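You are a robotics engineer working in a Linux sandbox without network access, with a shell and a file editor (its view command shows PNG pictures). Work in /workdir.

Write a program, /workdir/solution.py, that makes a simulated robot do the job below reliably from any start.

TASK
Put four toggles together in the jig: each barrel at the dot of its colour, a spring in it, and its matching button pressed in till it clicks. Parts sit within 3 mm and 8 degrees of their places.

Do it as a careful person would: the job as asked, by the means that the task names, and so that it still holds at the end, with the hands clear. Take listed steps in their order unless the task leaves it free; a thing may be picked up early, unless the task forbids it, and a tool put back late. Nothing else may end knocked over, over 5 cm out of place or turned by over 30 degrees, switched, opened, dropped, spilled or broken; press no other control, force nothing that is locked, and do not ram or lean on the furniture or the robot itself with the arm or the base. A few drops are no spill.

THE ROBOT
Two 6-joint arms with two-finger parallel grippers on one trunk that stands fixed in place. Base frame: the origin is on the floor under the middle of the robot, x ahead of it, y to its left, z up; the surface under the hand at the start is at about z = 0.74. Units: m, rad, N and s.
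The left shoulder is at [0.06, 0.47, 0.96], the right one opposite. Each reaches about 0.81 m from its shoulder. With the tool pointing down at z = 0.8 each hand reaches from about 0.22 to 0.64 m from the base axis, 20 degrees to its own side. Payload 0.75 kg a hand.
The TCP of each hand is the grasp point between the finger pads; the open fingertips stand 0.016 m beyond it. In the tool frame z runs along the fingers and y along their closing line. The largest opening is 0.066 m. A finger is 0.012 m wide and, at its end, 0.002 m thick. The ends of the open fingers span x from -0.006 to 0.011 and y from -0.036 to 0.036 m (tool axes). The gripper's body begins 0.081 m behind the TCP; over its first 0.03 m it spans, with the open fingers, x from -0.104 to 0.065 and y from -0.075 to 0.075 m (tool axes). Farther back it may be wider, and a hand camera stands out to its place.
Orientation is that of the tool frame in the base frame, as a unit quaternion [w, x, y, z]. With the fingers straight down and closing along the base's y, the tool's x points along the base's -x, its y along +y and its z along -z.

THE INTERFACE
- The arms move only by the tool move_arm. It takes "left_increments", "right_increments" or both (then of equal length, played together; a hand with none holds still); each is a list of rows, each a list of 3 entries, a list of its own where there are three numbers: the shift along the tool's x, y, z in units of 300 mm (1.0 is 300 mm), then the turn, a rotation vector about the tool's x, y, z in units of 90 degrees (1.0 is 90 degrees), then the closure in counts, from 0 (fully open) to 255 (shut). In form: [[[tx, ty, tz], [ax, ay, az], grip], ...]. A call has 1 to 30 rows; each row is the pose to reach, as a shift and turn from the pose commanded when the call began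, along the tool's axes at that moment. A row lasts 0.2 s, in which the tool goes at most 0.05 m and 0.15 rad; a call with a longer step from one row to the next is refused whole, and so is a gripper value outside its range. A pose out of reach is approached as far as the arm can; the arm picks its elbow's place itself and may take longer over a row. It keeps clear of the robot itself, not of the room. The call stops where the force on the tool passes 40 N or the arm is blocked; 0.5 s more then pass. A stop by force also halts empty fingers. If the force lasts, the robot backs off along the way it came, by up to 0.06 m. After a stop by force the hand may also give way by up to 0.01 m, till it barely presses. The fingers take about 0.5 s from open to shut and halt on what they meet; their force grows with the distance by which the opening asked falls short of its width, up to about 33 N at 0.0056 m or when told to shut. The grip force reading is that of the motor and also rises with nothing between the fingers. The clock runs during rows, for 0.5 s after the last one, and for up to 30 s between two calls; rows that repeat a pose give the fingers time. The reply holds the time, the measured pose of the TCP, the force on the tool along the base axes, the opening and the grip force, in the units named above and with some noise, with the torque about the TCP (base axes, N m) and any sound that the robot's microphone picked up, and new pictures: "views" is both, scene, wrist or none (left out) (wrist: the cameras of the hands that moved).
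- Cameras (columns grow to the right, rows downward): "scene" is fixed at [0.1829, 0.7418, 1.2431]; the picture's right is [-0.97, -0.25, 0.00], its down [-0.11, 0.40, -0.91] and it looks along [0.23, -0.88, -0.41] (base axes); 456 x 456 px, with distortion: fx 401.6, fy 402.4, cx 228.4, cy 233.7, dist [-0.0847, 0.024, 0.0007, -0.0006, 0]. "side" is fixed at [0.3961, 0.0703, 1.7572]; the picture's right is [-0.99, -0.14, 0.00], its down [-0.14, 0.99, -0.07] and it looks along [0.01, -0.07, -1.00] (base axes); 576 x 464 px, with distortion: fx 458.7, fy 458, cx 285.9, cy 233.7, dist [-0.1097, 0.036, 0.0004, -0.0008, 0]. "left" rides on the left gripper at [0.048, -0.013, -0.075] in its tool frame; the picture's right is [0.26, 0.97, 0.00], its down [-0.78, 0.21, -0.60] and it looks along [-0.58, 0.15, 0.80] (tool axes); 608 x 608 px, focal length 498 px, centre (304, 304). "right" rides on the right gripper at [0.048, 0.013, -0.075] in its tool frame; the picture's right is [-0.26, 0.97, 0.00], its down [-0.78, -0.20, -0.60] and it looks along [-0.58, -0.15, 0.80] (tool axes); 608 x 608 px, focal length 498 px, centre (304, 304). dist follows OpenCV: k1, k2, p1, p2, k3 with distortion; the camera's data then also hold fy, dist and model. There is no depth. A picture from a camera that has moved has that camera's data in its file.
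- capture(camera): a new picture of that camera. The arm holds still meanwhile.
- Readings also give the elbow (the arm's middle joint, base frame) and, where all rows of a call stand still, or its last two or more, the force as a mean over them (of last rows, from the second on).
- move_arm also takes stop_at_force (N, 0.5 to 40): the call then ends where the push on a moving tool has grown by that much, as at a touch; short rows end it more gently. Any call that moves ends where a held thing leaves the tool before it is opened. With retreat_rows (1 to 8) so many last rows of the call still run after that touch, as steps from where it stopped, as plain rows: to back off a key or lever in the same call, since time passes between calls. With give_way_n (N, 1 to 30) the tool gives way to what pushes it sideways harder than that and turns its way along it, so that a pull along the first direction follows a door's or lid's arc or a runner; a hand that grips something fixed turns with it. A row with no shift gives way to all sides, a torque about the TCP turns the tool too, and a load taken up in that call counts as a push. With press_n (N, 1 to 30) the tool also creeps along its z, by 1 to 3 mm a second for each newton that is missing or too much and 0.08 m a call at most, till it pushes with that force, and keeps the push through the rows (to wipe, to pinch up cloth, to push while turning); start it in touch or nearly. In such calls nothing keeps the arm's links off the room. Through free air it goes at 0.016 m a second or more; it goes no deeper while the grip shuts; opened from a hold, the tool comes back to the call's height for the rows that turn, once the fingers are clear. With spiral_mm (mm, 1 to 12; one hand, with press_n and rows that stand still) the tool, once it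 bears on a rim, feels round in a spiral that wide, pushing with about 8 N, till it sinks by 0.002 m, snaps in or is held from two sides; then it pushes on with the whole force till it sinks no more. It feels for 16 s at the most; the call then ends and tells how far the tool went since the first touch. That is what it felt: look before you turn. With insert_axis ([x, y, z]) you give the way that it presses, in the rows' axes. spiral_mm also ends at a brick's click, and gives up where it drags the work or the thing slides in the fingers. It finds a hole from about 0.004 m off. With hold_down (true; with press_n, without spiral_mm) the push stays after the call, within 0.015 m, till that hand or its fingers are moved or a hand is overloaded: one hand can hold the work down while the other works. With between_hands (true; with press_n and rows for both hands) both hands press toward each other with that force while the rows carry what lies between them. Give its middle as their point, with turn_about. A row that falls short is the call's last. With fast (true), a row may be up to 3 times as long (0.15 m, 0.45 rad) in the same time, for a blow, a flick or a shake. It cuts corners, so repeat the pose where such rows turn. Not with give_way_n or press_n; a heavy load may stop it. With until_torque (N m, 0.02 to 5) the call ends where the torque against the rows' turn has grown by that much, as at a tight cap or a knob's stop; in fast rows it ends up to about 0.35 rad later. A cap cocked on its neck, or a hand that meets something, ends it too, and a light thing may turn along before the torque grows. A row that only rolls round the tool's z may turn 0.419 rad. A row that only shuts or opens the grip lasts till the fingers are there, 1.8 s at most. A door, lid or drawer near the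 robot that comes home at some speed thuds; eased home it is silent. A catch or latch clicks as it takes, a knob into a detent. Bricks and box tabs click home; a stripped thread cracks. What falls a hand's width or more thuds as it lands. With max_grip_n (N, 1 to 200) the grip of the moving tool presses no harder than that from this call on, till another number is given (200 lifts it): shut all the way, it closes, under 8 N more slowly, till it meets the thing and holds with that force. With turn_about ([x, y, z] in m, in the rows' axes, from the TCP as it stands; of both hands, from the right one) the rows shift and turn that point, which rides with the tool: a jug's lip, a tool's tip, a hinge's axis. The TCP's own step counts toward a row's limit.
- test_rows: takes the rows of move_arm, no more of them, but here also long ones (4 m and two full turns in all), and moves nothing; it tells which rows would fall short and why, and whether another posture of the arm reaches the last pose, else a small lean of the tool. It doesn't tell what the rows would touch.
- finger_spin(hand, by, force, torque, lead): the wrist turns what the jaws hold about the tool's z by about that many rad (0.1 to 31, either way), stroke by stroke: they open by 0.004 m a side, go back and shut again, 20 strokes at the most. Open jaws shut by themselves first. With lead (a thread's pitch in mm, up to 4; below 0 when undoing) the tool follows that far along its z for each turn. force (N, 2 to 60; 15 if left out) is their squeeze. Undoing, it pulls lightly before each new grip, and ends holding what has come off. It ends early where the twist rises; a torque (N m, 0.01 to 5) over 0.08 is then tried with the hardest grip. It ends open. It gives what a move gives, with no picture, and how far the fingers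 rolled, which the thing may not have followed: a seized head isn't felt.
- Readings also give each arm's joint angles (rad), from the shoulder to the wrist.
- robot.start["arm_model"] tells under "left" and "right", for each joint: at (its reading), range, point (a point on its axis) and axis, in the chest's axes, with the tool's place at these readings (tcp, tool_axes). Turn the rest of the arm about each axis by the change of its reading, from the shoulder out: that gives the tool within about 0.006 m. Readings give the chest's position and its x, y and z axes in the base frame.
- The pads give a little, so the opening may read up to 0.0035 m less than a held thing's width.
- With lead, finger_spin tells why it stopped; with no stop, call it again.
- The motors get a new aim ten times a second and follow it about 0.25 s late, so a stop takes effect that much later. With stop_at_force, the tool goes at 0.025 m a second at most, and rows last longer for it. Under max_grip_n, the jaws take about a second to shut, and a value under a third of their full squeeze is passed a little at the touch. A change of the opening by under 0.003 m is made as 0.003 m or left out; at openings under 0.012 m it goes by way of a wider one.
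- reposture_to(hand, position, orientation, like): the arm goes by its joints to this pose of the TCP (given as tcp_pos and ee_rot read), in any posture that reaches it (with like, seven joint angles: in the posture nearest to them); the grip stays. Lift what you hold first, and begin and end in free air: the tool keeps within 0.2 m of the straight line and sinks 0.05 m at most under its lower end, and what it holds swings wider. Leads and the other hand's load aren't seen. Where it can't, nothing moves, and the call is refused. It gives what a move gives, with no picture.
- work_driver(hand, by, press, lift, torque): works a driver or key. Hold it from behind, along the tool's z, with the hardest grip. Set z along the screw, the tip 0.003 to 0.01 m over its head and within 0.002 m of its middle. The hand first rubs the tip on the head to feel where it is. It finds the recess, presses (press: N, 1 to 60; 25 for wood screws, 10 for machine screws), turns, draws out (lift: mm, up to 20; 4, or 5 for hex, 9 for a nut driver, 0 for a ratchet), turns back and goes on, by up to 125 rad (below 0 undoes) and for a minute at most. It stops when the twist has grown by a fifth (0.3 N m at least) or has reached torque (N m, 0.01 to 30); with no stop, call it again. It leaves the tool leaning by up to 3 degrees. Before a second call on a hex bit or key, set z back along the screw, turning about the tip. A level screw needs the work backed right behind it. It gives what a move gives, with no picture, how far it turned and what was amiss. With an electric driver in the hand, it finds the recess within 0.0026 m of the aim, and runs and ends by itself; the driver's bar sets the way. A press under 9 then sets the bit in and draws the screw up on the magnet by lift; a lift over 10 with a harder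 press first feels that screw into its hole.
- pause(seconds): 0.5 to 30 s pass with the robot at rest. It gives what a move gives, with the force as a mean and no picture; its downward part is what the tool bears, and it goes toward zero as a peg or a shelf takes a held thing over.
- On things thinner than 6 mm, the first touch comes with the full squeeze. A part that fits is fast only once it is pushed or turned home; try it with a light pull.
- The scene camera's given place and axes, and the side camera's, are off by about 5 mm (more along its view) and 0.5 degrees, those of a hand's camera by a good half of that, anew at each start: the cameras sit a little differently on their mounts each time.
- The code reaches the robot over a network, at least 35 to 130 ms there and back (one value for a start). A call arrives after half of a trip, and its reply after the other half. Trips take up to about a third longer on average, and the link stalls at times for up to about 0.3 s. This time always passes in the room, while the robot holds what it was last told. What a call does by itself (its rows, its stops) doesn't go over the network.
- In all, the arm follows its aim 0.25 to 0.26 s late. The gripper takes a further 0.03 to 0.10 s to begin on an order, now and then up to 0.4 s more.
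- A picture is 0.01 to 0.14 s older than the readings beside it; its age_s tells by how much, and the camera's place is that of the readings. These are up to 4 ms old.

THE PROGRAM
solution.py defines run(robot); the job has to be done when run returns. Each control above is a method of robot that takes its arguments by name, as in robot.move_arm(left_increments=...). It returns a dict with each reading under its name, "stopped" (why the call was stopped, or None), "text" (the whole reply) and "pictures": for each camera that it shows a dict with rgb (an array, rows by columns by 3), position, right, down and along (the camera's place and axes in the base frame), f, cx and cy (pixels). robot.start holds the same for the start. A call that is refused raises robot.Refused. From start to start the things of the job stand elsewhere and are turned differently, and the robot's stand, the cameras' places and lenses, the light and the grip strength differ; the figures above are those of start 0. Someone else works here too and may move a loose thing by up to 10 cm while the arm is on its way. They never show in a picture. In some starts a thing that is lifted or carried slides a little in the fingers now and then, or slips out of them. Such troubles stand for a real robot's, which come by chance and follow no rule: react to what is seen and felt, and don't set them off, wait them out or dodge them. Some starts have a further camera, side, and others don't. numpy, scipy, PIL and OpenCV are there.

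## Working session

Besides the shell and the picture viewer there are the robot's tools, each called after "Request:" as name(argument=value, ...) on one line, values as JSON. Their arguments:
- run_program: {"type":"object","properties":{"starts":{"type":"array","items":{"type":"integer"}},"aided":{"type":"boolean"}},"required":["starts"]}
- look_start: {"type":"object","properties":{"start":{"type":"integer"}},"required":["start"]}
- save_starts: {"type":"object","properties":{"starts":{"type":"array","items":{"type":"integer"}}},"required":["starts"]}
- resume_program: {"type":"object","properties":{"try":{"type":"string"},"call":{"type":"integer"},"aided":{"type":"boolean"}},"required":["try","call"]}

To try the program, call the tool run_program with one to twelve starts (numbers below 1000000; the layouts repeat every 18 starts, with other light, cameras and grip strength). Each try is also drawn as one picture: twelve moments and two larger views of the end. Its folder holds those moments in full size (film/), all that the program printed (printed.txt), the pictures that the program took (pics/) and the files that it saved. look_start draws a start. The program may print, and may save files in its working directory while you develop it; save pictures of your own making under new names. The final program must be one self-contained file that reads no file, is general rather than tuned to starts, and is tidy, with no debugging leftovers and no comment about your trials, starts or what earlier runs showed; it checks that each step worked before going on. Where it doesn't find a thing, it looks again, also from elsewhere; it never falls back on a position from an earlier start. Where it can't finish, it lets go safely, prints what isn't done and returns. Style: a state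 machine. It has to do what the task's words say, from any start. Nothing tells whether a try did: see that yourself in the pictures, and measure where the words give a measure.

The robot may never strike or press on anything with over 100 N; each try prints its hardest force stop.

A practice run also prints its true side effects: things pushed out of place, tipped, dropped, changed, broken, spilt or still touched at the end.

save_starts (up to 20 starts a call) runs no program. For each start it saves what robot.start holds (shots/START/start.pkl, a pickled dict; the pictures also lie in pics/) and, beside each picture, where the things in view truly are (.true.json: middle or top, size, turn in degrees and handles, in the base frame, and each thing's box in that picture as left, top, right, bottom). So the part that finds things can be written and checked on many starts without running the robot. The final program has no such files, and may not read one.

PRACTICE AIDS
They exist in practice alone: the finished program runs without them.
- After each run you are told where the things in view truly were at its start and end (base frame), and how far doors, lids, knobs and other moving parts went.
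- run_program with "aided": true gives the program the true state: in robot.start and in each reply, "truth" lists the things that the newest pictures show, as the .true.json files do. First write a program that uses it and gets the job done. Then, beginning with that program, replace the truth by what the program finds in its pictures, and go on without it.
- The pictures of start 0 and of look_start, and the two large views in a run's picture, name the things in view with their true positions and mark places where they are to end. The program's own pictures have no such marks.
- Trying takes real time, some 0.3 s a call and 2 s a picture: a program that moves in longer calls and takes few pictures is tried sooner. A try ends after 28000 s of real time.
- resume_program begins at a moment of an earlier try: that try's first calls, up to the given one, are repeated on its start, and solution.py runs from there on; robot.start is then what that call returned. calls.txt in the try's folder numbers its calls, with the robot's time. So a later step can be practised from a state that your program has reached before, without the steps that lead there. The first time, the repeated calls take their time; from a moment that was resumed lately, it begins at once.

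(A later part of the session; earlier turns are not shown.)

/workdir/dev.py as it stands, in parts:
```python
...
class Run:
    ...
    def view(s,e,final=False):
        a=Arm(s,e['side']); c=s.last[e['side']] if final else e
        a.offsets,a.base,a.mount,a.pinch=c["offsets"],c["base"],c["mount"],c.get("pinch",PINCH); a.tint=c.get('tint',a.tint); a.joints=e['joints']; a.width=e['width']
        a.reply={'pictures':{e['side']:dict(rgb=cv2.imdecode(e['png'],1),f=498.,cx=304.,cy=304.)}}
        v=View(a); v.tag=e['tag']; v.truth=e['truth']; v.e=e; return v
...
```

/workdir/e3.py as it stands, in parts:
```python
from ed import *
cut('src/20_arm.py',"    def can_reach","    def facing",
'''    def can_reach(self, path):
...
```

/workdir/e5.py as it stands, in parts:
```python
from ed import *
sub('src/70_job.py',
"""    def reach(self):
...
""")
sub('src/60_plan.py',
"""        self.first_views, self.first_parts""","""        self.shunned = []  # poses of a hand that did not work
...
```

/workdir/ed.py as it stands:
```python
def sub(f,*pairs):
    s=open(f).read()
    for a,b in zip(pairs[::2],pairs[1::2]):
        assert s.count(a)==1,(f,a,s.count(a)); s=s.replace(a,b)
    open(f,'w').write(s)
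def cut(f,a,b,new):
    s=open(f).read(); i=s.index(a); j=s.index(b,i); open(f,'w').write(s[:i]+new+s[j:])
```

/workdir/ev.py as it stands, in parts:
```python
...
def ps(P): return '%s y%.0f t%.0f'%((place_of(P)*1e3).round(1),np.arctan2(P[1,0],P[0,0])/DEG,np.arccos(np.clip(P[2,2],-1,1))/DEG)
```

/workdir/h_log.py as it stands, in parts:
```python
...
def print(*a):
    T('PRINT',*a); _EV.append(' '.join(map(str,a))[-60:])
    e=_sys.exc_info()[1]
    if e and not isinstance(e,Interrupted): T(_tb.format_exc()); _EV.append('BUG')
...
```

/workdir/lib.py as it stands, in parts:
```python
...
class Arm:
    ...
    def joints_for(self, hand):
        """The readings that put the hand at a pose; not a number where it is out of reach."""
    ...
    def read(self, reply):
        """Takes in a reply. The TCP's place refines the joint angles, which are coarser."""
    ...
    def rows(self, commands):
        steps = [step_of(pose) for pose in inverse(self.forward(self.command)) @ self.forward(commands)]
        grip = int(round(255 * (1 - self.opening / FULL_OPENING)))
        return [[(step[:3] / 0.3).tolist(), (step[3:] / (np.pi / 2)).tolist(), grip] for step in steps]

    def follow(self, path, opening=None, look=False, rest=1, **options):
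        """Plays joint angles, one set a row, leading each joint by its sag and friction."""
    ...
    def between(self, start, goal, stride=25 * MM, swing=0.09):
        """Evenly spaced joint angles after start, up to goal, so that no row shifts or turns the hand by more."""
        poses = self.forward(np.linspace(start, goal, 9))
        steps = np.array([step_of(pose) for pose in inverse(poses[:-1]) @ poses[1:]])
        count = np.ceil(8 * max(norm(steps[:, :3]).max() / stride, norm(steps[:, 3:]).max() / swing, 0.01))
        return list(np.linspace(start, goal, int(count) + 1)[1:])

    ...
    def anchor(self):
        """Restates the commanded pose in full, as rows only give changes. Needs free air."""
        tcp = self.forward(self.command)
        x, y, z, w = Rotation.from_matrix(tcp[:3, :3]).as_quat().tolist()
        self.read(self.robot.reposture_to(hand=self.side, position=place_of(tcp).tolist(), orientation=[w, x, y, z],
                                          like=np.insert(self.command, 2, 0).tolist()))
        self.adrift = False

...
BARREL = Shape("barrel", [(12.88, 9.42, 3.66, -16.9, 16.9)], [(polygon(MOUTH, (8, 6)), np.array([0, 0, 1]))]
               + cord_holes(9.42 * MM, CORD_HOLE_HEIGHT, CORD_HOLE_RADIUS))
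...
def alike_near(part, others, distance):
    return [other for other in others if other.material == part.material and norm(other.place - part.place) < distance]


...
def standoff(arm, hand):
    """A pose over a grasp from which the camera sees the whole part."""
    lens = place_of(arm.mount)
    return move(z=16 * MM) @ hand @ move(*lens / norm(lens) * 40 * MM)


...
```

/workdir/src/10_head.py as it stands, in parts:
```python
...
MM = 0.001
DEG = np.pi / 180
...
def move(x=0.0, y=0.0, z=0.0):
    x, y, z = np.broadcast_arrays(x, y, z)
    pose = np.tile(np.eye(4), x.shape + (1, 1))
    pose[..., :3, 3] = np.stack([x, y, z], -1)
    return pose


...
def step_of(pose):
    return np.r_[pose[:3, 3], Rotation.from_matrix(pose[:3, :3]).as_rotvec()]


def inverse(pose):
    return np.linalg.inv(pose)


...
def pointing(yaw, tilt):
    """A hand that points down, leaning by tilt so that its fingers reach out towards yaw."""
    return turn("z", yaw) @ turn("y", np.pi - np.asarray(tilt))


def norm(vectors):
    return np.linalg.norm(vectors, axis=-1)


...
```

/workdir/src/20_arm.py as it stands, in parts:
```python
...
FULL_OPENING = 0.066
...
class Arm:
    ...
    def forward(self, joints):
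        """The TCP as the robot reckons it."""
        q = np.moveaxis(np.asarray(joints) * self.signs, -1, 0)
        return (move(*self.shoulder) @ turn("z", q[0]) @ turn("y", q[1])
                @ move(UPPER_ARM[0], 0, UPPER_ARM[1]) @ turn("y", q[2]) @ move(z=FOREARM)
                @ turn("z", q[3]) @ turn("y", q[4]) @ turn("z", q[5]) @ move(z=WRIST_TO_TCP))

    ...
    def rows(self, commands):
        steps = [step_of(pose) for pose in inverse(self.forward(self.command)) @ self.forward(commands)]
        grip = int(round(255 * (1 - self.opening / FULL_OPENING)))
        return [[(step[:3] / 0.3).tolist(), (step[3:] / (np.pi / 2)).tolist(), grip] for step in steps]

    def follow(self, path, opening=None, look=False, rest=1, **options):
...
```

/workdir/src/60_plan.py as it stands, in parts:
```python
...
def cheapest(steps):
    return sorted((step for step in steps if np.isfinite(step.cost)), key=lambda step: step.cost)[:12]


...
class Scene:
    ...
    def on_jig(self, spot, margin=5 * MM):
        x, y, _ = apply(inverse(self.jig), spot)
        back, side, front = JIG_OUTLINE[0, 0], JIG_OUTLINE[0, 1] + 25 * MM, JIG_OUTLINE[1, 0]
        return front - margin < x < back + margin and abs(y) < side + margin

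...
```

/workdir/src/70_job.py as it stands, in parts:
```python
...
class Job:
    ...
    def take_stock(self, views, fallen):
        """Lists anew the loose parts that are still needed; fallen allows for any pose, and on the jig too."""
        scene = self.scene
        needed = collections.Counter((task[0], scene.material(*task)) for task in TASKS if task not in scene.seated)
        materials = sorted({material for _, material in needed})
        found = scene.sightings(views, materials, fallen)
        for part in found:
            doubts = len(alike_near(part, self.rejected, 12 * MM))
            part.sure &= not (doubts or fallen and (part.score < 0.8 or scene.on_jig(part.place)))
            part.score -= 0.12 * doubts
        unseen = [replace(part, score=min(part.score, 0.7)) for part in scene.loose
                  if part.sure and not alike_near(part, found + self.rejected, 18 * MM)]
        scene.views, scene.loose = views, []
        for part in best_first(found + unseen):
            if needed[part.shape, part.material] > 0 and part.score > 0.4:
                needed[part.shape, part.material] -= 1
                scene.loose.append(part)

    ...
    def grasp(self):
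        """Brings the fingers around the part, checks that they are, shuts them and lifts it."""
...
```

```bash
cd /workdir && cat src/50_parts.py
```

```text
# ---------------------------------------------------------------- the parts, and finding them

class Shape:
    """Prisms with rounded corners around a part's middle: x is its long way, z its axis.

    Each prism is given in mm by half x, half y, squareness, foot and top. marks are further edges,
    each with the way it faces. A shape that is cut ends in a hole, so that its lowest rim doesn't show.
    A soft one has bevelled edges, which show less sharply.
    """

    def __init__(self, name, prisms, marks=(), cut=False, soft=False):
        self.name, self.marks, self.cut, self.soft = name, list(marks), cut, soft
        self.prisms = np.array(prisms, float) * [MM, MM, 1, MM, MM]
        self.half = np.r_[self.prisms[:, :2].max(0), self.prisms[:, 4].max()]
        angle = np.arange(48) * np.pi / 24
        way = np.c_[np.cos(angle), np.sin(angle)]
        self.rims = []
        for half_x, half_y, power, foot, top in self.prisms:
            flat = way * [half_x, half_y] / (np.abs(way) ** power).sum(1, keepdims=True) ** (1 / power)
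            self.rims.append(np.array([np.c_[flat, np.full(48, z)] for z in (foot, top)]))
        self.points = np.reshape(self.rims, (-1, 3))

    @functools.cache
    def without_foot(self, depth):
        """What shows of the shape when it stands that deep in a hole."""
        prisms, level = self.prisms / [MM, MM, 1, MM, MM], self.prisms[:, 3].min() + depth
        prisms[:, 3] = np.maximum(prisms[:, 3], level / MM)
        marks = [(mark[mark[:, 2] > level + MM], face) for mark, face in self.marks]
        return Shape(self.name, prisms, [mark for mark in marks if len(mark[0])], cut=True, soft=self.soft)

    def silhouette(self, view, seen, mask=None, corner=0):
        mask = view.blank() if mask is None else mask
        for rims in self.rims:
            paint(mask, view.pixels(seen, rims.reshape(-1, 3)) - corner)
        return mask

    def edges(self, seen):
        """The edges that a camera sees of the part."""
        eye, edges = place_of(inverse(seen)), []
        for foot, top in self.rims:
            along = np.roll(foot, -1, 0) - foot
            facing = np.cross(eye - foot, along)[:, 2] > 0
            for rim, end_shows in ((foot, eye[2] < foot[0, 2]), (top, eye[2] > top[0, 2])):
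                if not (self.cut and rim[0, 2] == self.prisms[:, 3].min()):
                    edges.append(np.c_[rim + along / 2, along / norm(along)[:, None]][facing | end_shows])
            edges += [segment(foot[i], top[i], int(norm(top[i] - foot[i]) / 0.002), 0.1)
                      for i in np.flatnonzero(facing != np.roll(facing, 1))]
        edges = np.vstack(edges + [mark for mark, face in self.marks if (eye - mark[0, :3]) @ face > 0.02])
        sight = eye - edges[:, :3]
        probes = edges[:, :3] + np.arange(1, 30, 2)[:, None, None] * MM * sight / norm(sight)[:, None]
        return edges[~self.holds(probes, 0.3 * MM).any(0)]

    def holds(self, points, inset=0.0):
        inside = False
        for half_x, half_y, power, foot, top in self.prisms:
            inside = inside | (((np.abs(points[..., :2] / [half_x - inset, half_y - inset]) ** power).sum(-1) < 1)
                               & (points[..., 2] > foot + inset) & (points[..., 2] < top - inset))
        return inside

    def resting(self, way, floor):
        """The pose, over the origin, in which the shape rests on a floor when it is turned that way."""
        return move(z=floor - apply(way, self.points)[:, 2].min()) @ way


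def cord_holes(half_y, z, radius):
    return [(circle(move(0, side * half_y, z) @ turn("x", np.pi / 2), radius, 16), np.array([0, side, 0]))
            for side in (-1, 1)]


MOUTH = np.array([[9.08, 6.37, 16.9], [-9.08, 6.37, 16.9], [-9.08, -6.37, 16.9], [9.08, -6.37, 16.9]]) * MM
CORD_HOLE_HEIGHT, CORD_HOLE_RADIUS = 9.25 * MM, 4.4 * MM
BARREL = Shape("barrel", [(12.88, 9.42, 3.66, -16.9, 16.9)], [(polygon(MOUTH, (8, 6)), np.array([0, 0, 1]))]
               + cord_holes(9.42 * MM, CORD_HOLE_HEIGHT, CORD_HOLE_RADIUS))
BUTTON_HEAD = (11.1, 7.5, 3.96, 5.7, 13.6)
BUTTON = Shape("button", [BUTTON_HEAD, (8.45, 5.9, 30, -13.8, 5.7)], cord_holes(5.9 * MM, -3.15 * MM, 4.4 * MM),
               soft=True)
SPRING = Shape("spring", [(5.35, 5.35, 2, -8.5, 8.5)])
TOGGLES = [Shape("toggle", [np.add(BUTTON_HEAD, [0, 0, 0, lift, lift]), (8.45, 5.9, 30, 0, 5.7 + lift),
                            (12.88, 9.42, 3.66, -24.5, 0)],
                 cord_holes(9.42 * MM, CORD_HOLE_HEIGHT - 17 * MM, CORD_HOLE_RADIUS), cut=True, soft=True)
           for lift in (0, 3, 6, 9)]  # a barrel with its button, clicked home or still standing high
HOLDER_FLOOR, HOLDER_TOP = TABLE + 5 * MM, TABLE + 9.5 * MM
HOLDER_HIDES = {BARREL: 0, SPRING: 2 * MM, BUTTON: 4.5 * MM}
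POCKET_HIDES = POCKET_DEPTH - 0.5 * MM


@dataclass(eq=False)
class Part:
    shape: Shape
    material: str
    pose: np.ndarray
    sunk: float = 0.0  # how much of its foot a hole hides
    score: float = 0.0
    sure: bool = True  # whether it is known which way round it lies

    def __str__(self):
        return self.shape.name if self.shape is SPRING else f"{self.material} {self.shape.name}"

    @property
    def place(self):
        return place_of(self.pose)

    @property
    def shown(self):
        return self.shape.without_foot(self.sunk) if self.sunk else self.shape

    @property
    def upright(self):
        return self.pose[2, 2] > 0.95

    def moved(self, place=None, rotation=(0, 0, 0)):
        """A copy at another place, or turned about its middle."""
        place = self.place if place is None else place
        return replace(self, pose=pose_of(np.r_[place, rotation]) @ move(*-self.place) @ self.pose)

    def mask(self, view):
        """The pixels of a view that are of its material; the gaps between a spring's coils count too."""
        gap = 1.3 * MM * view.focal / norm(self.place - place_of(view.camera)) if self.shape is SPRING else 0
        return view.patch_mask(self.material, round(gap) + 1)


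def standing(shape):
    """The ways in which a part stands upright."""
    return list(turn("z", np.arange(0, 1 if shape is SPRING else 180, 15) * DEG))


def lying(shape):
    """The ways in which a part lies on its side."""
    tip = (83 if shape is BUTTON else 90) * DEG
    return [turn("z", yaw * DEG) @ turn(axis, tip) for axis in ("x" if shape is SPRING else "xy")
            for yaw in range(0, 180 if shape is SPRING else 360, 15)]


def overlap(view, shape, seen, mask, free, reach):
    """Slides a part's silhouette over a mask. Gives the best shift in pixels, and how well the two then agree."""
    pixels = view.pixels(seen, shape.points)
    band = max(3, int(np.ptp(pixels, axis=0).min() / 6))
    corner = np.floor(pixels.min(0)).astype(int) - band
    size = np.ceil(pixels.max(0)).astype(int) + band - corner
    if size.max() > 500 or (corner > mask.shape[::-1]).any() or (corner + size < 0).any():
        return np.zeros(2), 0.0
    inner = shape.silhouette(view, seen, np.zeros(size[::-1], np.uint8), corner)
    outer = grow(inner, band)
    crop = np.float32([[1, 0, reach - corner[0]], [0, 1, reach - corner[1]]])
    mask, free = (np.float32(cv2.warpAffine(image, crop, (size + 2 * reach).tolist(), flags=cv2.INTER_NEAREST))
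                  for image in (mask, free))
    both, unhidden, around = (cv2.matchTemplate(image, np.float32(kernel), cv2.TM_CCORR) for image, kernel
                              in ((mask * free, inner), (free, inner), (mask * free, outer - inner)))
    _, best, _, where = cv2.minMaxLoc(both / (0.8 * unhidden + 0.2 * inner.sum() + around + 1))
    return np.array(where, float) - reach, best


def coil():
    """Points along a spring's wire, each followed by its direction. The end turns lie closer than the others."""
    turns = np.linspace(-3.5, 3.5, 141)
    z = np.interp(turns, [-3.5, -2.42, 2.42, 3.5], [-8.1, -6.83, 6.83, 8.1])
    points = np.c_[4.95 * np.cos(2 * np.pi * turns), 4.95 * np.sin(2 * np.pi * turns), z] * MM
    along = np.gradient(points, axis=0)
    return np.c_[points, along / norm(along)[:, None]]


COIL = coil()
PHASES = turn("z", np.arange(0, 360, 24) * DEG)


def light_on(sights, poses, wire):
    """For each pose of a spring and each phase of its coil, how much wire the pictures show along it."""
    points = apply(PHASES, wire[:, :3]).reshape(-1, 3)
    light = 0
    for sight in sights:
        ridges = sight.view.ridges * sight.free
        light += np.vstack([sample(ridges, sight.view.pixels(sight.frame @ batch, points))
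                            .reshape(len(batch), len(PHASES), -1).mean(2)
                            for batch in np.array_split(poses, len(poses) // 300 + 1)])
    return light / len(sights)


def wind(sights, poses, sunk):
    """Of a spring's poses, the one whose coil lies best on the wire in the pictures; and that coil."""
    wire = COIL[COIL[:, 2] > sunk - SPRING.half[2]]
    pose, phase = divmod(light_on(sights, poses, wire).argmax(), len(PHASES))
    return poses[pose], np.c_[apply(PHASES[phase], wire[:, :3]), apply(PHASES[phase], wire[:, 3:])]


def refine(looks, part, rise=0.15 * MM, lean=0.1 * DEG):
    """Fits a part's edges in some looks (views with their free pixels). Its height and lean give as much as told."""
    sights = [Sight(view, inverse(view.camera), free, part.shape is SPRING) for view, free in looks]
    model, reaches, yaw, pose = part.shown.edges, (5, 4, 3, 2), 10 * DEG, part.pose
    if part.shape is SPRING:
        if norm(place_of(sights[0].frame @ pose)) > 0.2:
            return part
        x, y, angle = grid(*[np.arange(-3.5, 3.6, 0.5) * MM] * 2, [0] if part.upright else range(-12, 13, 4)).T
        poses = move(x, y) @ move(*part.place) @ turn("z", angle * DEG) @ part.moved(np.zeros(3)).pose
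        pose, wire = wind(sights, poses, part.sunk)
        model, reaches, yaw = lambda _: wire, (2, 2), 1e-4 if part.upright else 4 * DEG
    spot, way = move(*place_of(pose)), move(*-place_of(pose)) @ pose
    pose, share, _ = fit_edges(sights, model, lambda x: spot @ pose_of(x) @ way,
                               [5 * MM, 5 * MM, rise, lean, lean, yaw], reaches, slack=1.35 if part.shape.soft else 0.9)
    agreement = np.mean([overlap(sight.view, part.shown, sight.frame @ pose, part.mask(sight.view), sight.free, 1)[1]
                         for sight in sights])
    if part.shape is SPRING:
        lit = 1 if part.upright else 0.75  # a lying spring's underside is in the shade
        return replace(part, pose=pose, score=agreement / 2 + share / lit)
    return replace(part, pose=pose, score=agreement * (0.6 + 0.4 * share))


def locate(view, free, guesses, reach, keep=1):
    """The best fit in one view of a part that rests as one of the guesses does, and within reach of it."""
    frame, slid = inverse(view.camera), []
    for part in guesses:
        for pixels in (int(reach * view.focal / norm(part.place - place_of(view.camera))), 6):
            shift, agreement = overlap(view, part.shown, frame @ part.pose, part.mask(view), free, pixels)
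            part = part.moved(view.ground(view.pixels(frame, part.place) + shift, part.place[2]))
            if norm(shift) < 6:
                break
        slid.append(replace(part, score=agreement))
    fits = [refine([(view, free)], part) for part in best_first(slid)[:keep] if part.score > 0.4]
    return best_first(fits + [replace(guesses[0], score=0.0)])[0]


def best_first(parts):
    return sorted(parts, key=lambda part: -part.score)


def slide_in_all(looks, part, reach):
    """Slides a part's silhouette in several looks, and puts the part where their lines of sight meet."""
    weights, pulls, agreements = np.eye(3) * 0.01, part.place * 0.01, []
    for view, free in looks:
        camera = view.camera
        seen = inverse(camera) @ part.pose
        shift, agreement = overlap(view, part.shown, seen, part.mask(view), free, reach)
        ray = camera[:3, :3] @ view.rays(view.pixels(seen, np.zeros(3)) + shift)
        across = (np.eye(3) - np.outer(ray, ray) / (ray @ ray)) * agreement
        weights, pulls = weights + across, pulls + across @ place_of(camera)
        agreements.append(agreement)
    return replace(part.moved(np.linalg.solve(weights, pulls)), score=np.mean(agreements))


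def locate_freely(looks, part):
    """The best fit in several looks of a part that may lie, lean or stand in any way near a first guess."""
    part = slide_in_all(looks, slide_in_all(looks, replace(part, sunk=0.0), 70), 20)
    rolls = (0,) if part.shape is SPRING else (0, 45, 90, 135)
    tips = (0, 30, 60, 90) if part.shape is SPRING else (0, 30, 60, 90, 135, 180)
    ways = [turn("z", yaw * DEG) @ turn("x", tip * DEG) @ turn("z", roll * DEG)
            for tip in tips for yaw in (range(0, 360, 24) if tip % 180 else (0, 22)) for roll in rolls]
    fits = []
    for fit in best_first(slide_in_all(looks, replace(part, pose=move(*part.place) @ way), 8) for way in ways)[:6]:
        for angle in np.array([12, 12, 6, 6, 3]) * DEG:
            fit = best_first(slide_in_all(looks, fit.moved(rotation=rotation), 4)
                             for rotation in np.vstack([np.zeros(3), np.eye(3) * angle, np.eye(3) * -angle]))[0]
        fits += [fit, replace(fit, pose=fit.pose @ turn("x", np.pi))][:2 if part.shape is BARREL else 1]
    best = best_first(refine(looks, fit, 2 * MM, 4 * DEG) for fit in fits)[0]
    return replace(best, pose=best.pose @ turn("x", np.pi)) if part.shape is SPRING and best.pose[2, 2] < 0 else best


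def identify(looks, part):
    """The best fit in several looks of a part near a first guess: in any pose, or resting on or in something."""
    free_fit, shape = locate_freely(looks, part), part.shape
    rests = [(standing, floor, 0.0) for floor in (TABLE, HOLDER_TOP, JIG_TOP)]
    rests += [(standing, JIG_TOP - POCKET_DEPTH, POCKET_HIDES), (standing, HOLDER_FLOOR, HOLDER_HIDES[shape])]
    rests += [(lying, floor, 0.0) for floor in (TABLE, HOLDER_TOP, JIG_TOP) if shape is SPRING]
    fits = [replace(free_fit, score=free_fit.score - 0.02)]
    for ways, floor, sunk in rests:
        guesses = [replace(part, pose=move(*free_fit.place[:2]) @ shape.resting(way, floor), sunk=sunk)
                   for way in ways(shape)]
        fits += [refine(looks, locate(*look, guesses, 10 * MM)) for look in looks[:2]]
    return best_first(fits)[0]


def parts_in(view, free, materials, fallen, plausible):
    """The parts of some materials that a view seems to show, at places that are plausible."""
    found = []
    for material in materials:
        shapes, least, most = ([SPRING], 50, 280) if material == "steel" else ([BARREL, BUTTON], 150, 1800)
        mask = Part(shapes[0], material, move(*view.ground(view.centre - [0, 150], TABLE))).mask(view)
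        for pixel, spot, size in patches(view, mask & free, TABLE + 15 * MM):
            span = np.sqrt(size) * view.focal / norm(spot - place_of(view.camera))
            around = circle(move(*pixel), 1.1 * span + 3, 24)[:, :2]
            on_wood = sample(view.mask("wood") & free, around).sum() > 0.3 * sample(free, around).sum()
            if least < size / MM ** 2 < most and plausible(spot, on_wood):
                fits = []
                for shape in shapes:
                    floor = TABLE if shape is BARREL else HOLDER_FLOOR
                    guesses = [Part(shape, material, shape.resting(way, floor), HOLDER_HIDES[shape])
                               for way in standing(shape)]
                    guesses += [Part(shape, material, shape.resting(way, TABLE), sure=False)
                                for way in lying(shape) if fallen]
                    guesses = [part.moved(view.ground(pixel, part.place[2])) for part in guesses]
                    fits.append(locate(view, free, guesses, 3 * MM, keep=3 if fallen else 2))
                found.append(best_first(fits)[0])
    return [part for part in found if part.score > 0.5]


def alike_near(part, others, distance):
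    return [other for other in others if other.material == part.material and norm(other.place - part.place) < distance]


def presence(looks, parts):
    """For each of some parts, how well its silhouette agrees with the looks that have its place in sight."""
    agreements = [[] for _ in parts]
    for view, free in looks:
        frame = inverse(view.camera)
        for part, own in zip(parts, agreements):
            seen = frame @ part.pose
            if norm(place_of(seen)) < 0.6 and sample(free, view.pixels(seen, part.shape.points[::4])).mean() > 0.7:
                own.append(overlap(view, part.shown, seen, part.mask(view), free, 4)[1])
    return [np.mean(sorted(own)[len(own) // 4:]) if own else 0.0 for own in agreements]


def past_parts(view, parts):
    """The pixels that the fingers and some parts leave free."""
    frame, hidden = inverse(view.camera), view.blank()
    for part in parts:
        if (frame @ part.pose)[2, 3] > 0.03:
            part.shown.silhouette(view, frame @ part.pose, hidden)
    return view.past_fingers() & (1 - grow(hidden, 3))


def merge(found):
    """Of the sightings of the same thing, keeps the best."""
    merged = []
    for part in best_first(found):
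        if not alike_near(part, merged, 20 * MM):
            merged.append(part)
    return merged


def contrast_on(sight, poses, shape):
    """For each of some poses that differ little, how well the picture's contrast follows a shape's edges."""
    view, seen = sight.view, sight.frame @ poses
    edges = shape.edges(seen[len(seen) // 2])
    pixels, across = view.pixels(seen, edges[:, :3]), 1.5 * view.normals(seen[len(seen) // 2], edges)[1]
    one, other = sample(view.smooth, pixels + across), sample(view.smooth, pixels - across)
    return np.minimum(norm((one - other) / (one + other + 2)), 0.12).mean(1)


def in_fingers(view, part, held):
    """A held part's pose in the hand, sought near the one known so far; None if it isn't seen there.

    Between the pads it can slide any way, and swing about their closing line.
    """
    sight, shape = Sight(view, inverse(view.arm.mount), view.blank() + 1), part.shape
    away = (place_of(held) - place_of(view.arm.mount)) * [1, 0, 1]
    away /= norm(away)
    ways = np.c_[np.cross([0, 1, 0], away), away] * MM

    def slid(slides):
        """Poses for slides across and along the line of sight (mm), each with a swing (degrees)."""
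        return move(*ways @ slides[:, :2].T) @ turn("y", slides[:, 2] * DEG) @ held

    def doubt(slides):
        end_on = abs(away @ held[:3, 2]) > 0.88  # a spring's swing doesn't show then
        weights = [0, 0.3, 30 if end_on else 0.4] if shape is SPRING else [0, 0, 0.2]
        return np.minimum(norm(slides[:, :2]), 3) + np.abs(slides) @ weights

    swings = range(-24, 25, 4)
    slides = grid(swings, np.arange(-7, 7.1, 0.5), np.arange(-7.5, 7.6, 1.5))[:, [1, 2, 0]]
    if shape is SPRING:
        merits = light_on([sight], slid(slides), COIL[::2]).max(1) - 0.002 * doubt(slides)
        slides = (slides[np.argsort(-merits)[:6], None] + grid(*np.outer([0.25, 0.6, 2], (-1, 0, 1)))).reshape(-1, 3)
        merits = light_on([sight], slid(slides), COIL).max(1) - 0.002 * doubt(slides)
        return slid(slides)[merits.argmax()] if merits.max() > 0.055 else None
    merits = np.hstack([contrast_on(sight, poses, shape) for poses in np.split(slid(slides), len(swings))])
    guess = slid(slides)[np.argmax(merits - 0.001 * doubt(slides))]
    pose, share, _ = fit_edges([sight], shape.edges, lambda x: pose_of(x) @ guess,
                               [MM, 0.5 * MM, MM, DEG, 3 * DEG, DEG], (4, 3, 2))
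    return pose if share > 0.45 else None


def rim_share(view, free, barrel):
    """How much of a barrel's top face a view shows in the barrel's own colour."""
    rim = BARREL.rims[0][1] * [0.87, 0.85, 1]
    pixels = view.pixels(inverse(view.camera) @ barrel.pose, rim)
    shown = sample(free, pixels) > 0
    return (sample(view.mask(barrel.material), pixels)[shown] > 0).mean() if shown.any() else 0.0


def into_barrel(eye):
    """Points of a seated spring that can be seen from eye through its barrel's openings (barrel's frame)."""
    points = np.vstack([circle(move(z=z * MM), 4.8 * MM, 24)[:, :3] for z in (2, 0.5, -1, -2.5, -4)])
    sight = eye - points
    probes = points + np.arange(1, 32)[:, None, None] * MM * sight / norm(sight)[:, None]
    hollow = ((np.abs(probes[..., :2]) < MOUTH[0, :2] - MM).all(-1)
              | (np.hypot(probes[..., 0], probes[..., 2] - CORD_HOLE_HEIGHT) < CORD_HOLE_RADIUS - MM))
    return points[~(BARREL.holds(probes) & ~hollow).any(0)]


def steel_share(view, pose, points):
    """The share of colourless, shining pixels at some points of a thing."""
    spots = view.blank()
    for pixel in view.pixels(inverse(view.camera) @ pose, points):
        cv2.circle(spots, pixel.round().astype(int).tolist(), 2, 1, -1)
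    logs = view.logs[(spots & view.past_fingers()) > 0]
    return ((np.ptp(logs, axis=1) < 0.55) & (logs.min(1) > np.log(45))).sum() / max(len(logs), 50)
```

```bash
cd /workdir && cat h_log.py && cat ev.py && cat t60.py && cat dev.py | head -80 && sed -n 395,404p runs/024_start2002/calls.txt | cut -c1-200
```

```text
import pickle as _pk, time as _tm, builtins as _b, traceback as _tb, sys as _sys
np.set_printoptions(precision=1,suppress=True,linewidth=200)
_LIMIT=1500; _SURVEYS=4
LOG=[]; _TXT=['']; TAG=['']; _T0=_tm.time(); _F=open('trace.txt','w'); _J=[None]; _N=[0]; _EV=[]
def T(*a): _b.print(*a,file=_F,flush=True)
def print(*a):
    T('PRINT',*a); _EV.append(' '.join(map(str,a))[-60:])
    e=_sys.exc_info()[1]
    if e and not isinstance(e,Interrupted): T(_tb.format_exc()); _EV.append('BUG')
def _world():
    j=_J[0]; L=[t for t in j.arms[0].robot.start.get('truth') or [] if t['name']=='oval cord lock']
    return j.scene.jig@move(-(.038+L[0]['centre'][0]),-(.272+L[0]['centre'][1]),-JIG_TOP) if L else np.eye(4)
def _truth(reply,name,P):
    L=[t for t in reply.get('truth') or [] if t['name'].replace('toggle ','')==name.replace('toggle','button')]
    if not L: return '-'
    W=_world(); t=min(L,key=lambda t:norm(apply(W,t['centre'])-place_of(P)))
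    return 'err%s dy%.0f tt%d'%(((place_of(P)-apply(W,t['centre']))*1e3).round(1),0 if name=='spring' else ((np.arctan2(P[1,0],P[0,0])-np.arctan2(W[1,0],W[0,0]))/DEG-t['yaw']+90)%180-90,t['tilt'])
def _ps(P): return '%s y%.0f t%.0f'%((place_of(P)*1e3).round(1),np.arctan2(P[1,0],P[0,0])/DEG,np.arccos(np.clip(P[2,2],-1,1))/DEG)
_follow=Arm.follow
def _f(self,path,**kw):
    try: return _follow(self,path,**kw)
    except Interrupted as e:
        T('INTERRUPTED',TAG[0],e,_ps(self.hand),[l for l in self.reply['text'].split('\n') if not l.startswith(('left_','right_','chest'))]); raise
    finally:
        j=_J[0]; heard=[l for l in self.reply['text'].split('\n') if l.startswith('heard')]
        if heard: T('   ',heard)
        pic=kw.get('look') and self.reply.get('pictures')
        LOG.append(dict(tag=TAG[0],side=self.side,joints=self.joints,aim=self.aim,command=self.command,heading=self.heading,trim=self.trim,width=self.width,force=self.reply[self.side+'_ft_force'],offsets=self.offsets,base=self.base,mount=self.mount,pinch=self.pinch,tint=self.tint,
            held=j and j.held,part=j and j.part and (j.part.shape.name,j.part.material,j.part.pose,j.part.sunk),call=_N[0],
            seated=j and j.scene and {(k[0].name,k[1]):(p.material,p.pose,p.sunk) for k,p in j.scene.seated.items()},loose=j and j.scene and [(p.shape.name,p.material,p.pose,p.sunk) for p in j.scene.loose],
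            time=self.reply['time'],truth=self.reply.get('truth'),png=cv2.imencode('.png',np.asarray(self.reply['pictures'][self.side]['rgb']))[1] if pic else None))
Arm.follow=_f
def _wrap(owner,name,show):
    f=getattr(owner,name) if owner else globals()[name]
    def g(*a,**k):
        r=f(*a,**k); s=show(r,*a,**k)
        if s: T('   ',name,s)
        return r
    setattr(owner,name,g) if owner else globals().__setitem__(name,g)
_quiet=lambda:TAG[0].split(':')[-1] in('calibrate','survey','examine')
_show=lambda r,v:'%s %s k%.0f s%.2f | %s'%(r,_ps(r.pose),r.sunk*1e3+(r.shape.half[2]*1e3-13.6 if r.shape.name=='toggle' else 0),r.score,_truth(v.arm.reply,str(r),r.pose))
_wrap(Arm,'settle',lambda r,a,*x,**k:'%s'%(r*1e3))
_wrap(Arm,'lower',lambda r,a,h,force=0,**k:'F%d miss %s force %s'%(force,r*1e3,np.array(a.reply[a.side+'_ft_force'])))
_wrap(Arm,'can_reach',lambda r,a,p:not r and 'NO %s %s %s'%(a.side,_ps(a.hand_at(p[-1])),_TXT[0][-330:].replace('\n',' ')))
_wrap(None,'locate',lambda r,v,*a,**k:not _quiet() and TAG[0].split(':')[-1] not in('reach','grasp') and _show(r,v))
_wrap(None,'identify',lambda r,l,p:'n%d '%len(l)+_show(r,l[-1][0]))
_wrap(None,'in_fingers',lambda r,v,p,h:'NONE' if r is None else 'd %s s1 w%.1f | %s'%(step_of(r@inverse(h))*([1e3]*3+[57.3]*3),v.width*1e3,_truth(v.arm.reply,str(p),v.hand@r)))
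_wrap(None,'rim_share',lambda r,*a:'%.2f'%r)
_wrap(None,'steel_share',lambda r,v,p,q:'%.3f n%d'%(r,len(q)))
_wrap(None,'fit_arm',lambda r,a,j,s:'%s n%d %.2f off %s base %s'%(a.side,len(s),r*1e3,a.offsets/DEG,a.base*1e3))
_wrap(None,'measure_mount',lambda r,v:r is None and 'FAILED')
_wrap(Job,'measure',lambda r,j,v,*a:_show(r,v))
_wrap(Job,'take_stock',lambda r,j,*a,**k:'; '.join('%s %s %.2f%s%s'%(str(p)[0]+p.shape.name[:2],(p.place[:2]*1e3).astype(int),p.score,'' if p.upright else ' L','' if p.sure else '?') for p in j.scene.loose))
_wrap(Scene,'find_card',lambda r,s,v:'%.3f jig %s'%(s.card,_ps(s.jig)))
class _Limit(BaseException): pass
def _state(name):
    f=getattr(Job,name)
    def g(j):
        _J[0]=j; TAG[0]=('%s%d:'%(j.task[0].name[:2],j.task[1]) if j.task else '')+name
        if name!='choose': T(TAG[0],'call',_N[0],'real %.0f'%(_tm.time()-_T0))
        if name in('survey','recover','set_down','examine','push_home'): _EV.append(TAG[0])
        if _tm.time()-_T0>_LIMIT or sum(e.endswith(':survey') for e in _EV)>_SURVEYS: raise _Limit()
        r=f(j)
        if name=='choose' and r is State.REACH:
            h,g=j.step.start@j.step.grasp.hand,j.step.goal@j.step.grasp.hand; yaw=lambda h:np.arctan2(-h[0,1],h[1,1])/DEG; tilt=lambda h:np.arcsin(h[2,0])/-DEG
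            T('== %s slot %d %s cost %.1f yaw %.0f>%.0f tilt %.0f>%.0f w%.0f %s'%(j.part,j.task[1],j.step.arm.side,j.step.cost,yaw(h),yaw(g),tilt(h),tilt(g),j.step.grasp.width*1e3,'' if j.step.final else 'VIA '+_ps(j.step.goal)))
        return r
    setattr(Job,name,g)
for _s in State:
    if _s is not State.DONE: _state(_s.value)
class _Count:
    def __init__(s,r): s._r=r; s.start=r.start
    def __getattr__(s,n):
        f=getattr(s._r,n)
        def g(**k): _N[0]+=1; r=f(**k); _TXT[0]=r['text']; return r
        return g if n in('move_arm','reposture_to','test_rows','pause','capture') else f
_run=run
def run(robot):
    try: _run(_Count(robot))
    except _Limit: _EV.append('LIMIT')
    finally:
        j=_J[0]; sc=j and j.scene
        _pk.dump(dict(log=LOG,start={k:v for k,v in robot.start.items() if k!='pictures'},found=sc and (sc.jig,sc.order),card=sc and sc.card),open('log.pkl','wb'))
        import resource; _b.print('real %.0f cpu %.0f MB %d'%(_tm.time()-_T0,_tm.process_time(),resource.getrusage(0).ru_maxrss/1024),' | '.join(_EV)[-500:])
from dev import *
import lib,gc
class Ev(Run):
    """recalibrates from the logged views, in the true frame"""
    def __init__(s,name):
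        super().__init__(name); s.arms={}; jig,s.order=s.d['found']
        L=[t for t in s.start['truth'] if t['name']=='oval cord lock'][0]
        s.jig=move(.038+L['centre'][0],.272+L['centre'][1],JIG_TOP); s.fit={}
        for side in('left','right'):
            V=[v for v in s.views('find_jig','calibrate') if v.arm.side==side]; a=V[0].arm
            for v in V: v.arm=a
            m=measure_mount(V); a.mount=a.mount if m is None else m
            S=[(v,jig_in(v,jig,s.order)) for v in V[3:]]; S=[x for x in S if x[1] is not None]
            s.fit[side]=(len(S),round(fit_arm(a,s.jig,S)*1e3,2),(a.base*1e3).round(1)); s.arms[side]=a
        s.W=s.jig@inverse(jig)
    def seen(s,*tags):
        for k,e in enumerate(s.log):
            if e['png'] is not None and (not tags or any(t in e['tag'] for t in tags)):
                v=s.view(e); v.arm=s.arms[v.arm.side]; yield v
                if k%8==0: gc.collect()
SH={'barrel':BARREL,'button':BUTTON,'spring':SPRING}
def true_parts(v):
    out=[]
    for t in v.truth or []:
        w=t['name'].split()
        if 'toggle' in w and w[-1] in SH:
            p=Part(SH[w[-1]],'steel' if w[-1]=='spring' else w[0],move(*t['centre'])@turn('z',t['yaw']*DEG)); p.tilt=t['tilt']; out.append(p)
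    return out
def scene_of(r,e):
    jig,order=r.d['found']; sc=Scene(jig,order); sc.card=r.d.get('card') or .1
    for (n,k),(m,p,s) in (e['seated'] or {}).items(): sc.seated[SH[n],k]=Part(SH[n],m,p,s)
    sc.loose=[Part(SH[n],m,p,s) for n,m,p,s in e['loose'] or []]
    return sc
def groups(r,tag):
    G=[];last=None
    for e in r.log:
        if tag in e['tag']:
            if last!=e['tag']: G.append([])
            if e['png'] is not None: G[-1].append(r.view(e))
        last=e['tag']
    return G
def draw(v,p,sz=360,half=None,k=None):
    seen=inverse(v.camera)@p.pose; half=half or int(.03*498/seen[2,3]); c=v.pixels(seen,np.zeros(3)).clip(0,608).round()
    im=cv2.resize(cv2.getRectSubPix(v.rgb,(2*half,2*half),tuple(map(float,c-.5))),(sz,sz),interpolation=2)
    return dots(im,v.pixels(seen,p.shown.edges(seen)[:,:3])-c+half,(255,0,255),sz/half/2)
def ps(P): return '%s y%.0f t%.0f'%((place_of(P)*1e3).round(1),np.arctan2(P[1,0],P[0,0])/DEG,np.arccos(np.clip(P[2,2],-1,1))/DEG)
from ev import *
import lib,time
def world(r):
    jig=r.d['found'][0]; L=[t for e in [r.start]+r.log for t in e['truth'] or [] if t['name']=='oval cord lock']
    return jig@move(-(.038+L[0]['centre'][0]),-(.272+L[0]['centre'][1]),-JIG_TOP) if L else np.eye(4)
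def sgroups(r,key):
    G=[];last=None;lc=0
    for e in r.log:
        if e['tag'].endswith(key):
            if last!=e['tag']: G.append([])
            if e['png'] is not None: G[-1].append(e)
        last=e['tag']
    return G
def first(r):
    V=[r.view(e,True) for side in('left','right') for e in [e for e in r.log if e['side']==side and e['png'] is not None][:3]]
    V+=[r.view(e) for e in r.log if e['tag']=='find_all' and e['png'] is not None]
    return V,scene_of(r,[e for e in r.log if e['tag'].endswith('reach')][0]).loose
def truths(r,g,W):
    T={}
    for e in g:
        for t in e['truth'] or []:
            w=t['name'].split()
            if 'toggle' in w and w[-1] in SH:
                c=apply(W,t['centre']); T[w[0],w[-1],tuple((c[:2]/.01).round())]=(SH[w[-1]],'steel' if w[-1]=='spring' else w[0],c,t['tilt'])
    return list(T.values())
if __name__=='__main__':
  for name in sys.argv[1:]:
    r=Run(name); W=world(r); FV,FP=first(r)
    for g in sgroups(r,':survey')[:6]:
        V=[r.view(e) for e in g]; sc=scene_of(r,g[-1]); sc.first_views,sc.first_parts=FV,FP; T=truths(r,g,W); t0=time.time()
        mats=sorted({sc.material(*t) for t in TASKS if t not in sc.seated})
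        F=sc.sightings(V,mats,True); o=[];bad=[]
        for p in best_first(F):
            t=[t for t in T if t[1]==p.material and norm((t[2]-p.place)[:2])<.012 and not (t[0] is SPRING and abs(t[2][2]-.759)<.002)]
            if not t: bad.append('%s%s%s%.2f'%(str(p)[0],p.shape.name[:2],(p.place[:2]*1e3).astype(int),p.score))
            elif t[0][3]>10 or not p.upright or t[0][0] is not p.shape: o.append('%s%s%s t%d %.2f'%(str(p)[0],p.shape.name[:2],'' if t[0][0] is p.shape else '!',t[0][3],p.score))
            else: o.append('%.2f'%p.score)
        print(name[4:],g[0]['tag'][:3],'%.0fs'%(time.time()-t0),' '.join(o),'| FALSE',' '.join(bad[:4]),flush=True); del V; gc.collect()
    del r; gc.collect()
import pickle,glob,sys
from lib import *
np.set_printoptions(precision=4,suppress=True,linewidth=200)
class Run:
    def __init__(s,name):
        s.name=name if '_' in name else sorted(glob.glob(f'runs/*_start{name}'))[-1][5:]
        s.d=pickle.load(open(f'runs/{s.name}/log.pkl','rb')); s.log=s.d['log']; s.start=s.d['start']
        s.last={e['side']:e for e in s.log}
    def view(s,e,final=False):
        a=Arm(s,e['side']); c=s.last[e['side']] if final else e
        a.offsets,a.base,a.mount,a.pinch=c["offsets"],c["base"],c["mount"],c.get("pinch",PINCH); a.tint=c.get('tint',a.tint); a.joints=e['joints']; a.width=e['width']
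        a.reply={'pictures':{e['side']:dict(rgb=cv2.imdecode(e['png'],1),f=498.,cx=304.,cy=304.)}}
        v=View(a); v.tag=e['tag']; v.truth=e['truth']; v.e=e; return v
    def views(s,*tags,final=True): return [s.view(e,final) for e in s.log if e['png'] is not None and (not tags or any(t in e['tag'] for t in tags))]
def sheet(ims,sz=456,cols=None,names=None,out='pics/a.png'):
    ims=[cv2.resize(np.ascontiguousarray(i),(sz,sz*i.shape[0]//i.shape[1]),interpolation=cv2.INTER_AREA if i.shape[1]>sz else cv2.INTER_CUBIC) for i in ims]; n=cols or 1830//sz
    for i,t in zip(ims,names or []): cv2.putText(i,str(t),(4,i.shape[0]-6),0,.5,(255,0,255),1+(sz>400))
    while len(ims)%n and len(ims)>n: ims.append(ims[0]*0)
    cv2.imwrite(out,np.vstack([np.hstack(ims[k:k+n]) for k in range(0,len(ims),n)])[...,::-1])
def dots(im,uv,col=(255,0,255),k=1,r=1):
    for p in np.reshape(uv,(-1,2)):
        if np.abs(p).max()<2000: cv2.circle(im,(int(round(((p[0]+.5)*k-.5)*8)),int(round(((p[1]+.5)*k-.5)*8))),int(8*r),col,-1,cv2.LINE_AA,3)
    return im
def outline(im,mask,col=(0,255,255)):
    cv2.drawContours(im,cv2.findContours(mask.astype('u1'),cv2.RETR_LIST,cv2.CHAIN_APPROX_NONE)[0],-1,col,1); return im
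if __name__=='__main__':
    r=Run(sys.argv[1]); V=r.views(*sys.argv[3:]); sheet([v.rgb for v in V],int(sys.argv[2]),names=[v.tag for v in V])
395 791.2 s test_rows
396 791.2 s test_rows
397 791.3 s test_rows
398 791.3 s test_rows
399 791.4 s test_rows
400 791.4 s test_rows
401 791.5 s test_rows
402 791.5 s test_rows
403 791.6 s test_rows
404 798.0 s move_arm
```

```bash
cd /workdir && cat > t71.py <<'E'
from t60 import *
r=Run('024_start2002')
ex=[e for e in r.log if e['tag']=='bu0:examine']
e=[e for e in ex if e['call']<402][-1]
a=r.view([x for x in ex if x['png'] is not None][0]).arm
print([ (x['side'],x['call']) for x in r.log if 366<x['call']<404])
print(e['side'],e['command'],e['aim']); print(a.limits)
L=[x for x in r.log if x['side']=='right' and x['call']<402][-1]
a=r.view([x for x in r.log if x['side']=='right' and x['png'] is not None][-1]).arm
print(L['command'])
for yaw,t in ((106,146),):
    for s in (1,-1):
        h=move(.3285,-.1167,.7523)@pointing((yaw+180)*DEG,s*34*DEG)
        print(ps(h),a.joints_for(h),a.joints_for(standoff(a,h)))
E
timeout 100 python3 t71.py
```

```text
[('right', 368), ('right', 370), ('right', 372), ('right', 374), ('right', 376), ('right', 378)]
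right [ 0.7201  0.474   1.7482  0.4385  0.9207 -1.77  ] [ 0.7211  0.4797  1.7638  0.4343  0.9183 -1.767 ]
[[-3.0543 -1.8151  0.0349 -3.0543 -1.8326 -3.0543]
 [ 3.0543  1.2217  3.1067  3.0543  2.1991  3.0543]]
[ 0.7201  0.474   1.7482  0.4385  0.9207 -1.77  ]
[ 328.5 -116.7  752.3] y106 t146 [ 1.0985  0.9207  1.2279 -0.4074  1.4898  2.4819] [ 1.1348  0.9629  1.0123 -0.3898  1.6626  2.4472]
[ 328.5 -116.7  752.3] y106 t146 [0.6641 0.59   1.9523 1.027  0.6584 1.035 ] [0.6505 0.4533 1.9398 0.8717 0.7506 1.2216]
```

```bash
cd /workdir && cat build.py && cat > h_x.py <<'E'
def run(robot):
    a=Arm(robot,'right'); a.anchor()
    A=np.array([0.7201,0.3,1.7482,0.4385,0.9207,-1.77]); B=np.array([0.9,0.4,1.6,-0.1,1.0,2.68])
    a.follow(a.between(a.aim,A))
    def unwrap(rows):
        out=[];last=np.zeros(3)
        for t,r,g in rows:
            r=np.array(r); o=r-4*r/max(norm(r),1e-9)
            last=min((r,o),key=lambda x:norm(x-last)); out.append([t,last.tolist(),g])
        return out
    for n in (6,12):
        R=a.rows(np.linspace(a.command,B,n)[1:])
        print(np.round([r[1][2] for r in R],2))
        print('wrapped',robot.test_rows(right_increments=R)['text'][-260:])
        try: print('unwrapped',robot.test_rows(right_increments=unwrap(R))['text'][-260:])
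        except Exception as e: print('ref',e)
    C=A.copy(); C[5]=2.2
    for name,f,goal in (('wrapped',lambda r:r,C),('unwrapped',unwrap,A)):
        R=f(a.rows(np.linspace(a.command,goal,31)[1:]))
        try:
            a.read(robot.move_arm(right_increments=R)); a.command=goal; print(name,a.joints.round(2),a.reply['stopped'],a.reply['time'],a.reply['text'][:100])
        except Exception as e: print(name,'ref',e)
E
python3 build.py h_x.py
```

```text
import glob,sys
s=''.join(open(f).read() for f in sorted(glob.glob('src/*.py'))).rstrip()+'\n'
open('lib.py','w').write(s)
for h in sys.argv[1:]: s+='\n\n'+open(h).read()
open('solution.py','w').write(s); compile(s,'solution.py','exec'); print(len(s.split('\n')),'lines')
1870 lines
```

Request:
run_program(starts=[0], aided=true)

```text
start 0: the program ran to its end; ended at 21 s after 8 calls; force stops 0; side effects: none; picture: runs/025_start0/film.png
truly, at the start (base frame, m): red toggle barrel middle [0.504, 0.196, 0.757], turned -98.0 degrees; toggle spring middle [0.394, 0.058, 0.753], turned -102.0 degrees; yellow toggle barrel middle [0.399, 0.172, 0.757], turned -70.0 degrees; toggle spring middle [0.387, 0.023, 0.753], turned -102.0 degrees; green toggle barrel middle [0.318, 0.016, 0.757], turned -69.0 degrees; toggle spring middle [0.379, -0.012, 0.753], turned -102.0 degrees; blue toggle barrel middle [0.308, -0.032, 0.757], turned 36.0 degrees; toggle spring middle [0.371, -0.047, 0.753], turned -102.0 degrees; red toggle button middle [0.394, -0.189, 0.759], turned -116.0 degrees; yellow toggle button middle [0.458, -0.167, 0.759], turned -116.0 degrees; green toggle button middle [0.415, -0.146, 0.759], turned -116.0 degrees; blue toggle button middle [0.437, -0.21, 0.759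], turned -116.0 degrees; spring holder middle [0.383, 0.005, 0.744], turned -102.0 degrees; button holder middle [0.426, -0.178, 0.745], turned -116.0 degrees; strap buckle middle [0.36, -0.282, 0.746], turned -82.0 degrees; oval cord lock middle [0.5, -0.282, 0.746], turned -160.0 degrees
truly, at the end (base frame, m): red toggle barrel middle [0.504, 0.196, 0.757], turned -98.0 degrees; toggle spring middle [0.394, 0.058, 0.753], turned -102.0 degrees; yellow toggle barrel middle [0.399, 0.172, 0.757], turned -70.0 degrees; toggle spring middle [0.387, 0.023, 0.753], turned -102.0 degrees; green toggle barrel middle [0.318, 0.016, 0.757], turned -69.0 degrees; toggle spring middle [0.379, -0.012, 0.753], turned -102.0 degrees; blue toggle barrel middle [0.308, -0.032, 0.757], turned 36.0 degrees; toggle spring middle [0.371, -0.047, 0.753], turned -102.0 degrees; red toggle button middle [0.394, -0.189, 0.759], turned -116.0 degrees; yellow toggle button middle [0.458, -0.167, 0.759], turned -116.0 degrees; green toggle button middle [0.415, -0.146, 0.759], turned -116.0 degrees; blue toggle button middle [0.437, -0.21, 0.759], turned -116.0 degrees; button holder middle [0.426, -0.178, 0.745], turned -116.0 degrees; spring holder middle [0.383, 0.005, 0.744], turned -102.0 degrees; strap buckle middle [0.36, -0.282, 0.746], turned -82.0 degrees; oval cord lock middle [0.5, -0.282, 0.746], turned -160.0 degrees
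[ 0.5   1.    1.5  -1.96 -1.46]
wrapped right hand would fall short: row 4, 5 (row 4: joint 6 at its end (1 is at the shoulder); short by 0.003 m and 1.588 rad; another posture of the arm reaches the last pose)
unwrapped every row is in reach
[ 0.23  0.46  0.68  0.91  1.14  1.36  1.59  1.81 -1.92 -1.69 -1.46]
wrapped right hand would fall short: row 9, 10, 11 (row 9: joint 6 at its end (1 is at the shoulder); short by 0.002 m and 1.536 rad; another posture of the arm reaches the last pose)
unwrapped every row is in reach
wrapped [0.72 0.31 1.76 0.44 0.92 2.2 ] None 14.0 time: 14.0
left_tcp_pos: [0.3332, 0.1168, 0.9872]
left_ee_rot: [-0.004, 0.002, 1.0, 0.006]
left_ft_f
unwrapped [ 0.72  0.31  1.76  0.43  0.92 -1.77] None 20.6 time: 20.6
left_tcp_pos: [0.3333, 0.1168, 0.9872]
left_ee_rot: [-0.004, 0.002, 1.0, 0.006]
left_ft_f
```

```bash
cd /workdir && cat > e1.py <<'E'
from ed import *
sub('src/20_arm.py','''        steps = [step_of(pose) for pose in inverse(self.forward(self.command)) @ self.forward(commands)]
        grip = int(round(255 * (1 - self.opening / FULL_OPENING)))
        return [[(step[:3] / 0.3).tolist(), (step[3:] / (np.pi / 2)).tolist(), grip] for step in steps]
''','''        """The rows for some joint angles. Their turn runs on beyond half a revolution, and does not flip over."""
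        rows, rotation, grip = [], np.zeros(3), int(round(255 * (1 - self.opening / FULL_OPENING)))
        for step in map(step_of, inverse(self.forward(self.command)) @ self.forward(commands)):
            ways = np.outer([1, 1 - 2 * np.pi / max(norm(step[3:]), 1e-9)], step[3:])
            rotation = ways[norm(ways - rotation).argmin()]
            rows.append([(step[:3] / 0.3).tolist(), (rotation / (np.pi / 2)).tolist(), grip])
        return rows
''')
sub('src/60_plan.py','''@dataclass
class Grasp:''','''@dataclass(eq=False)
class Grasp:''','''    return sorted((step for step in steps if np.isfinite(step.cost)), key=lambda step: step.cost)[:12]
''','''    """The best of some carries, each with another arm or grasp."""
    best = {}
    for step in sorted(steps, key=lambda step: step.cost):
        best.setdefault((step.arm, step.grasp), step)
    return [step for step in best.values() if np.isfinite(step.cost)][:12]
''')
sub('src/70_job.py','''            part.sure &= not (doubts or fallen and (part.score < 0.8 or scene.on_jig(part.place)))
''','''            left_holder = part.shape is not BARREL and not alike_near(part, scene.first_parts, 12 * MM)
            part.sure &= not (doubts or fallen and (left_holder or part.score < 0.8 or scene.on_jig(part.place)))
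''')
E
python3 e1.py && python3 build.py h_log.py
```

```text
1941 lines
```

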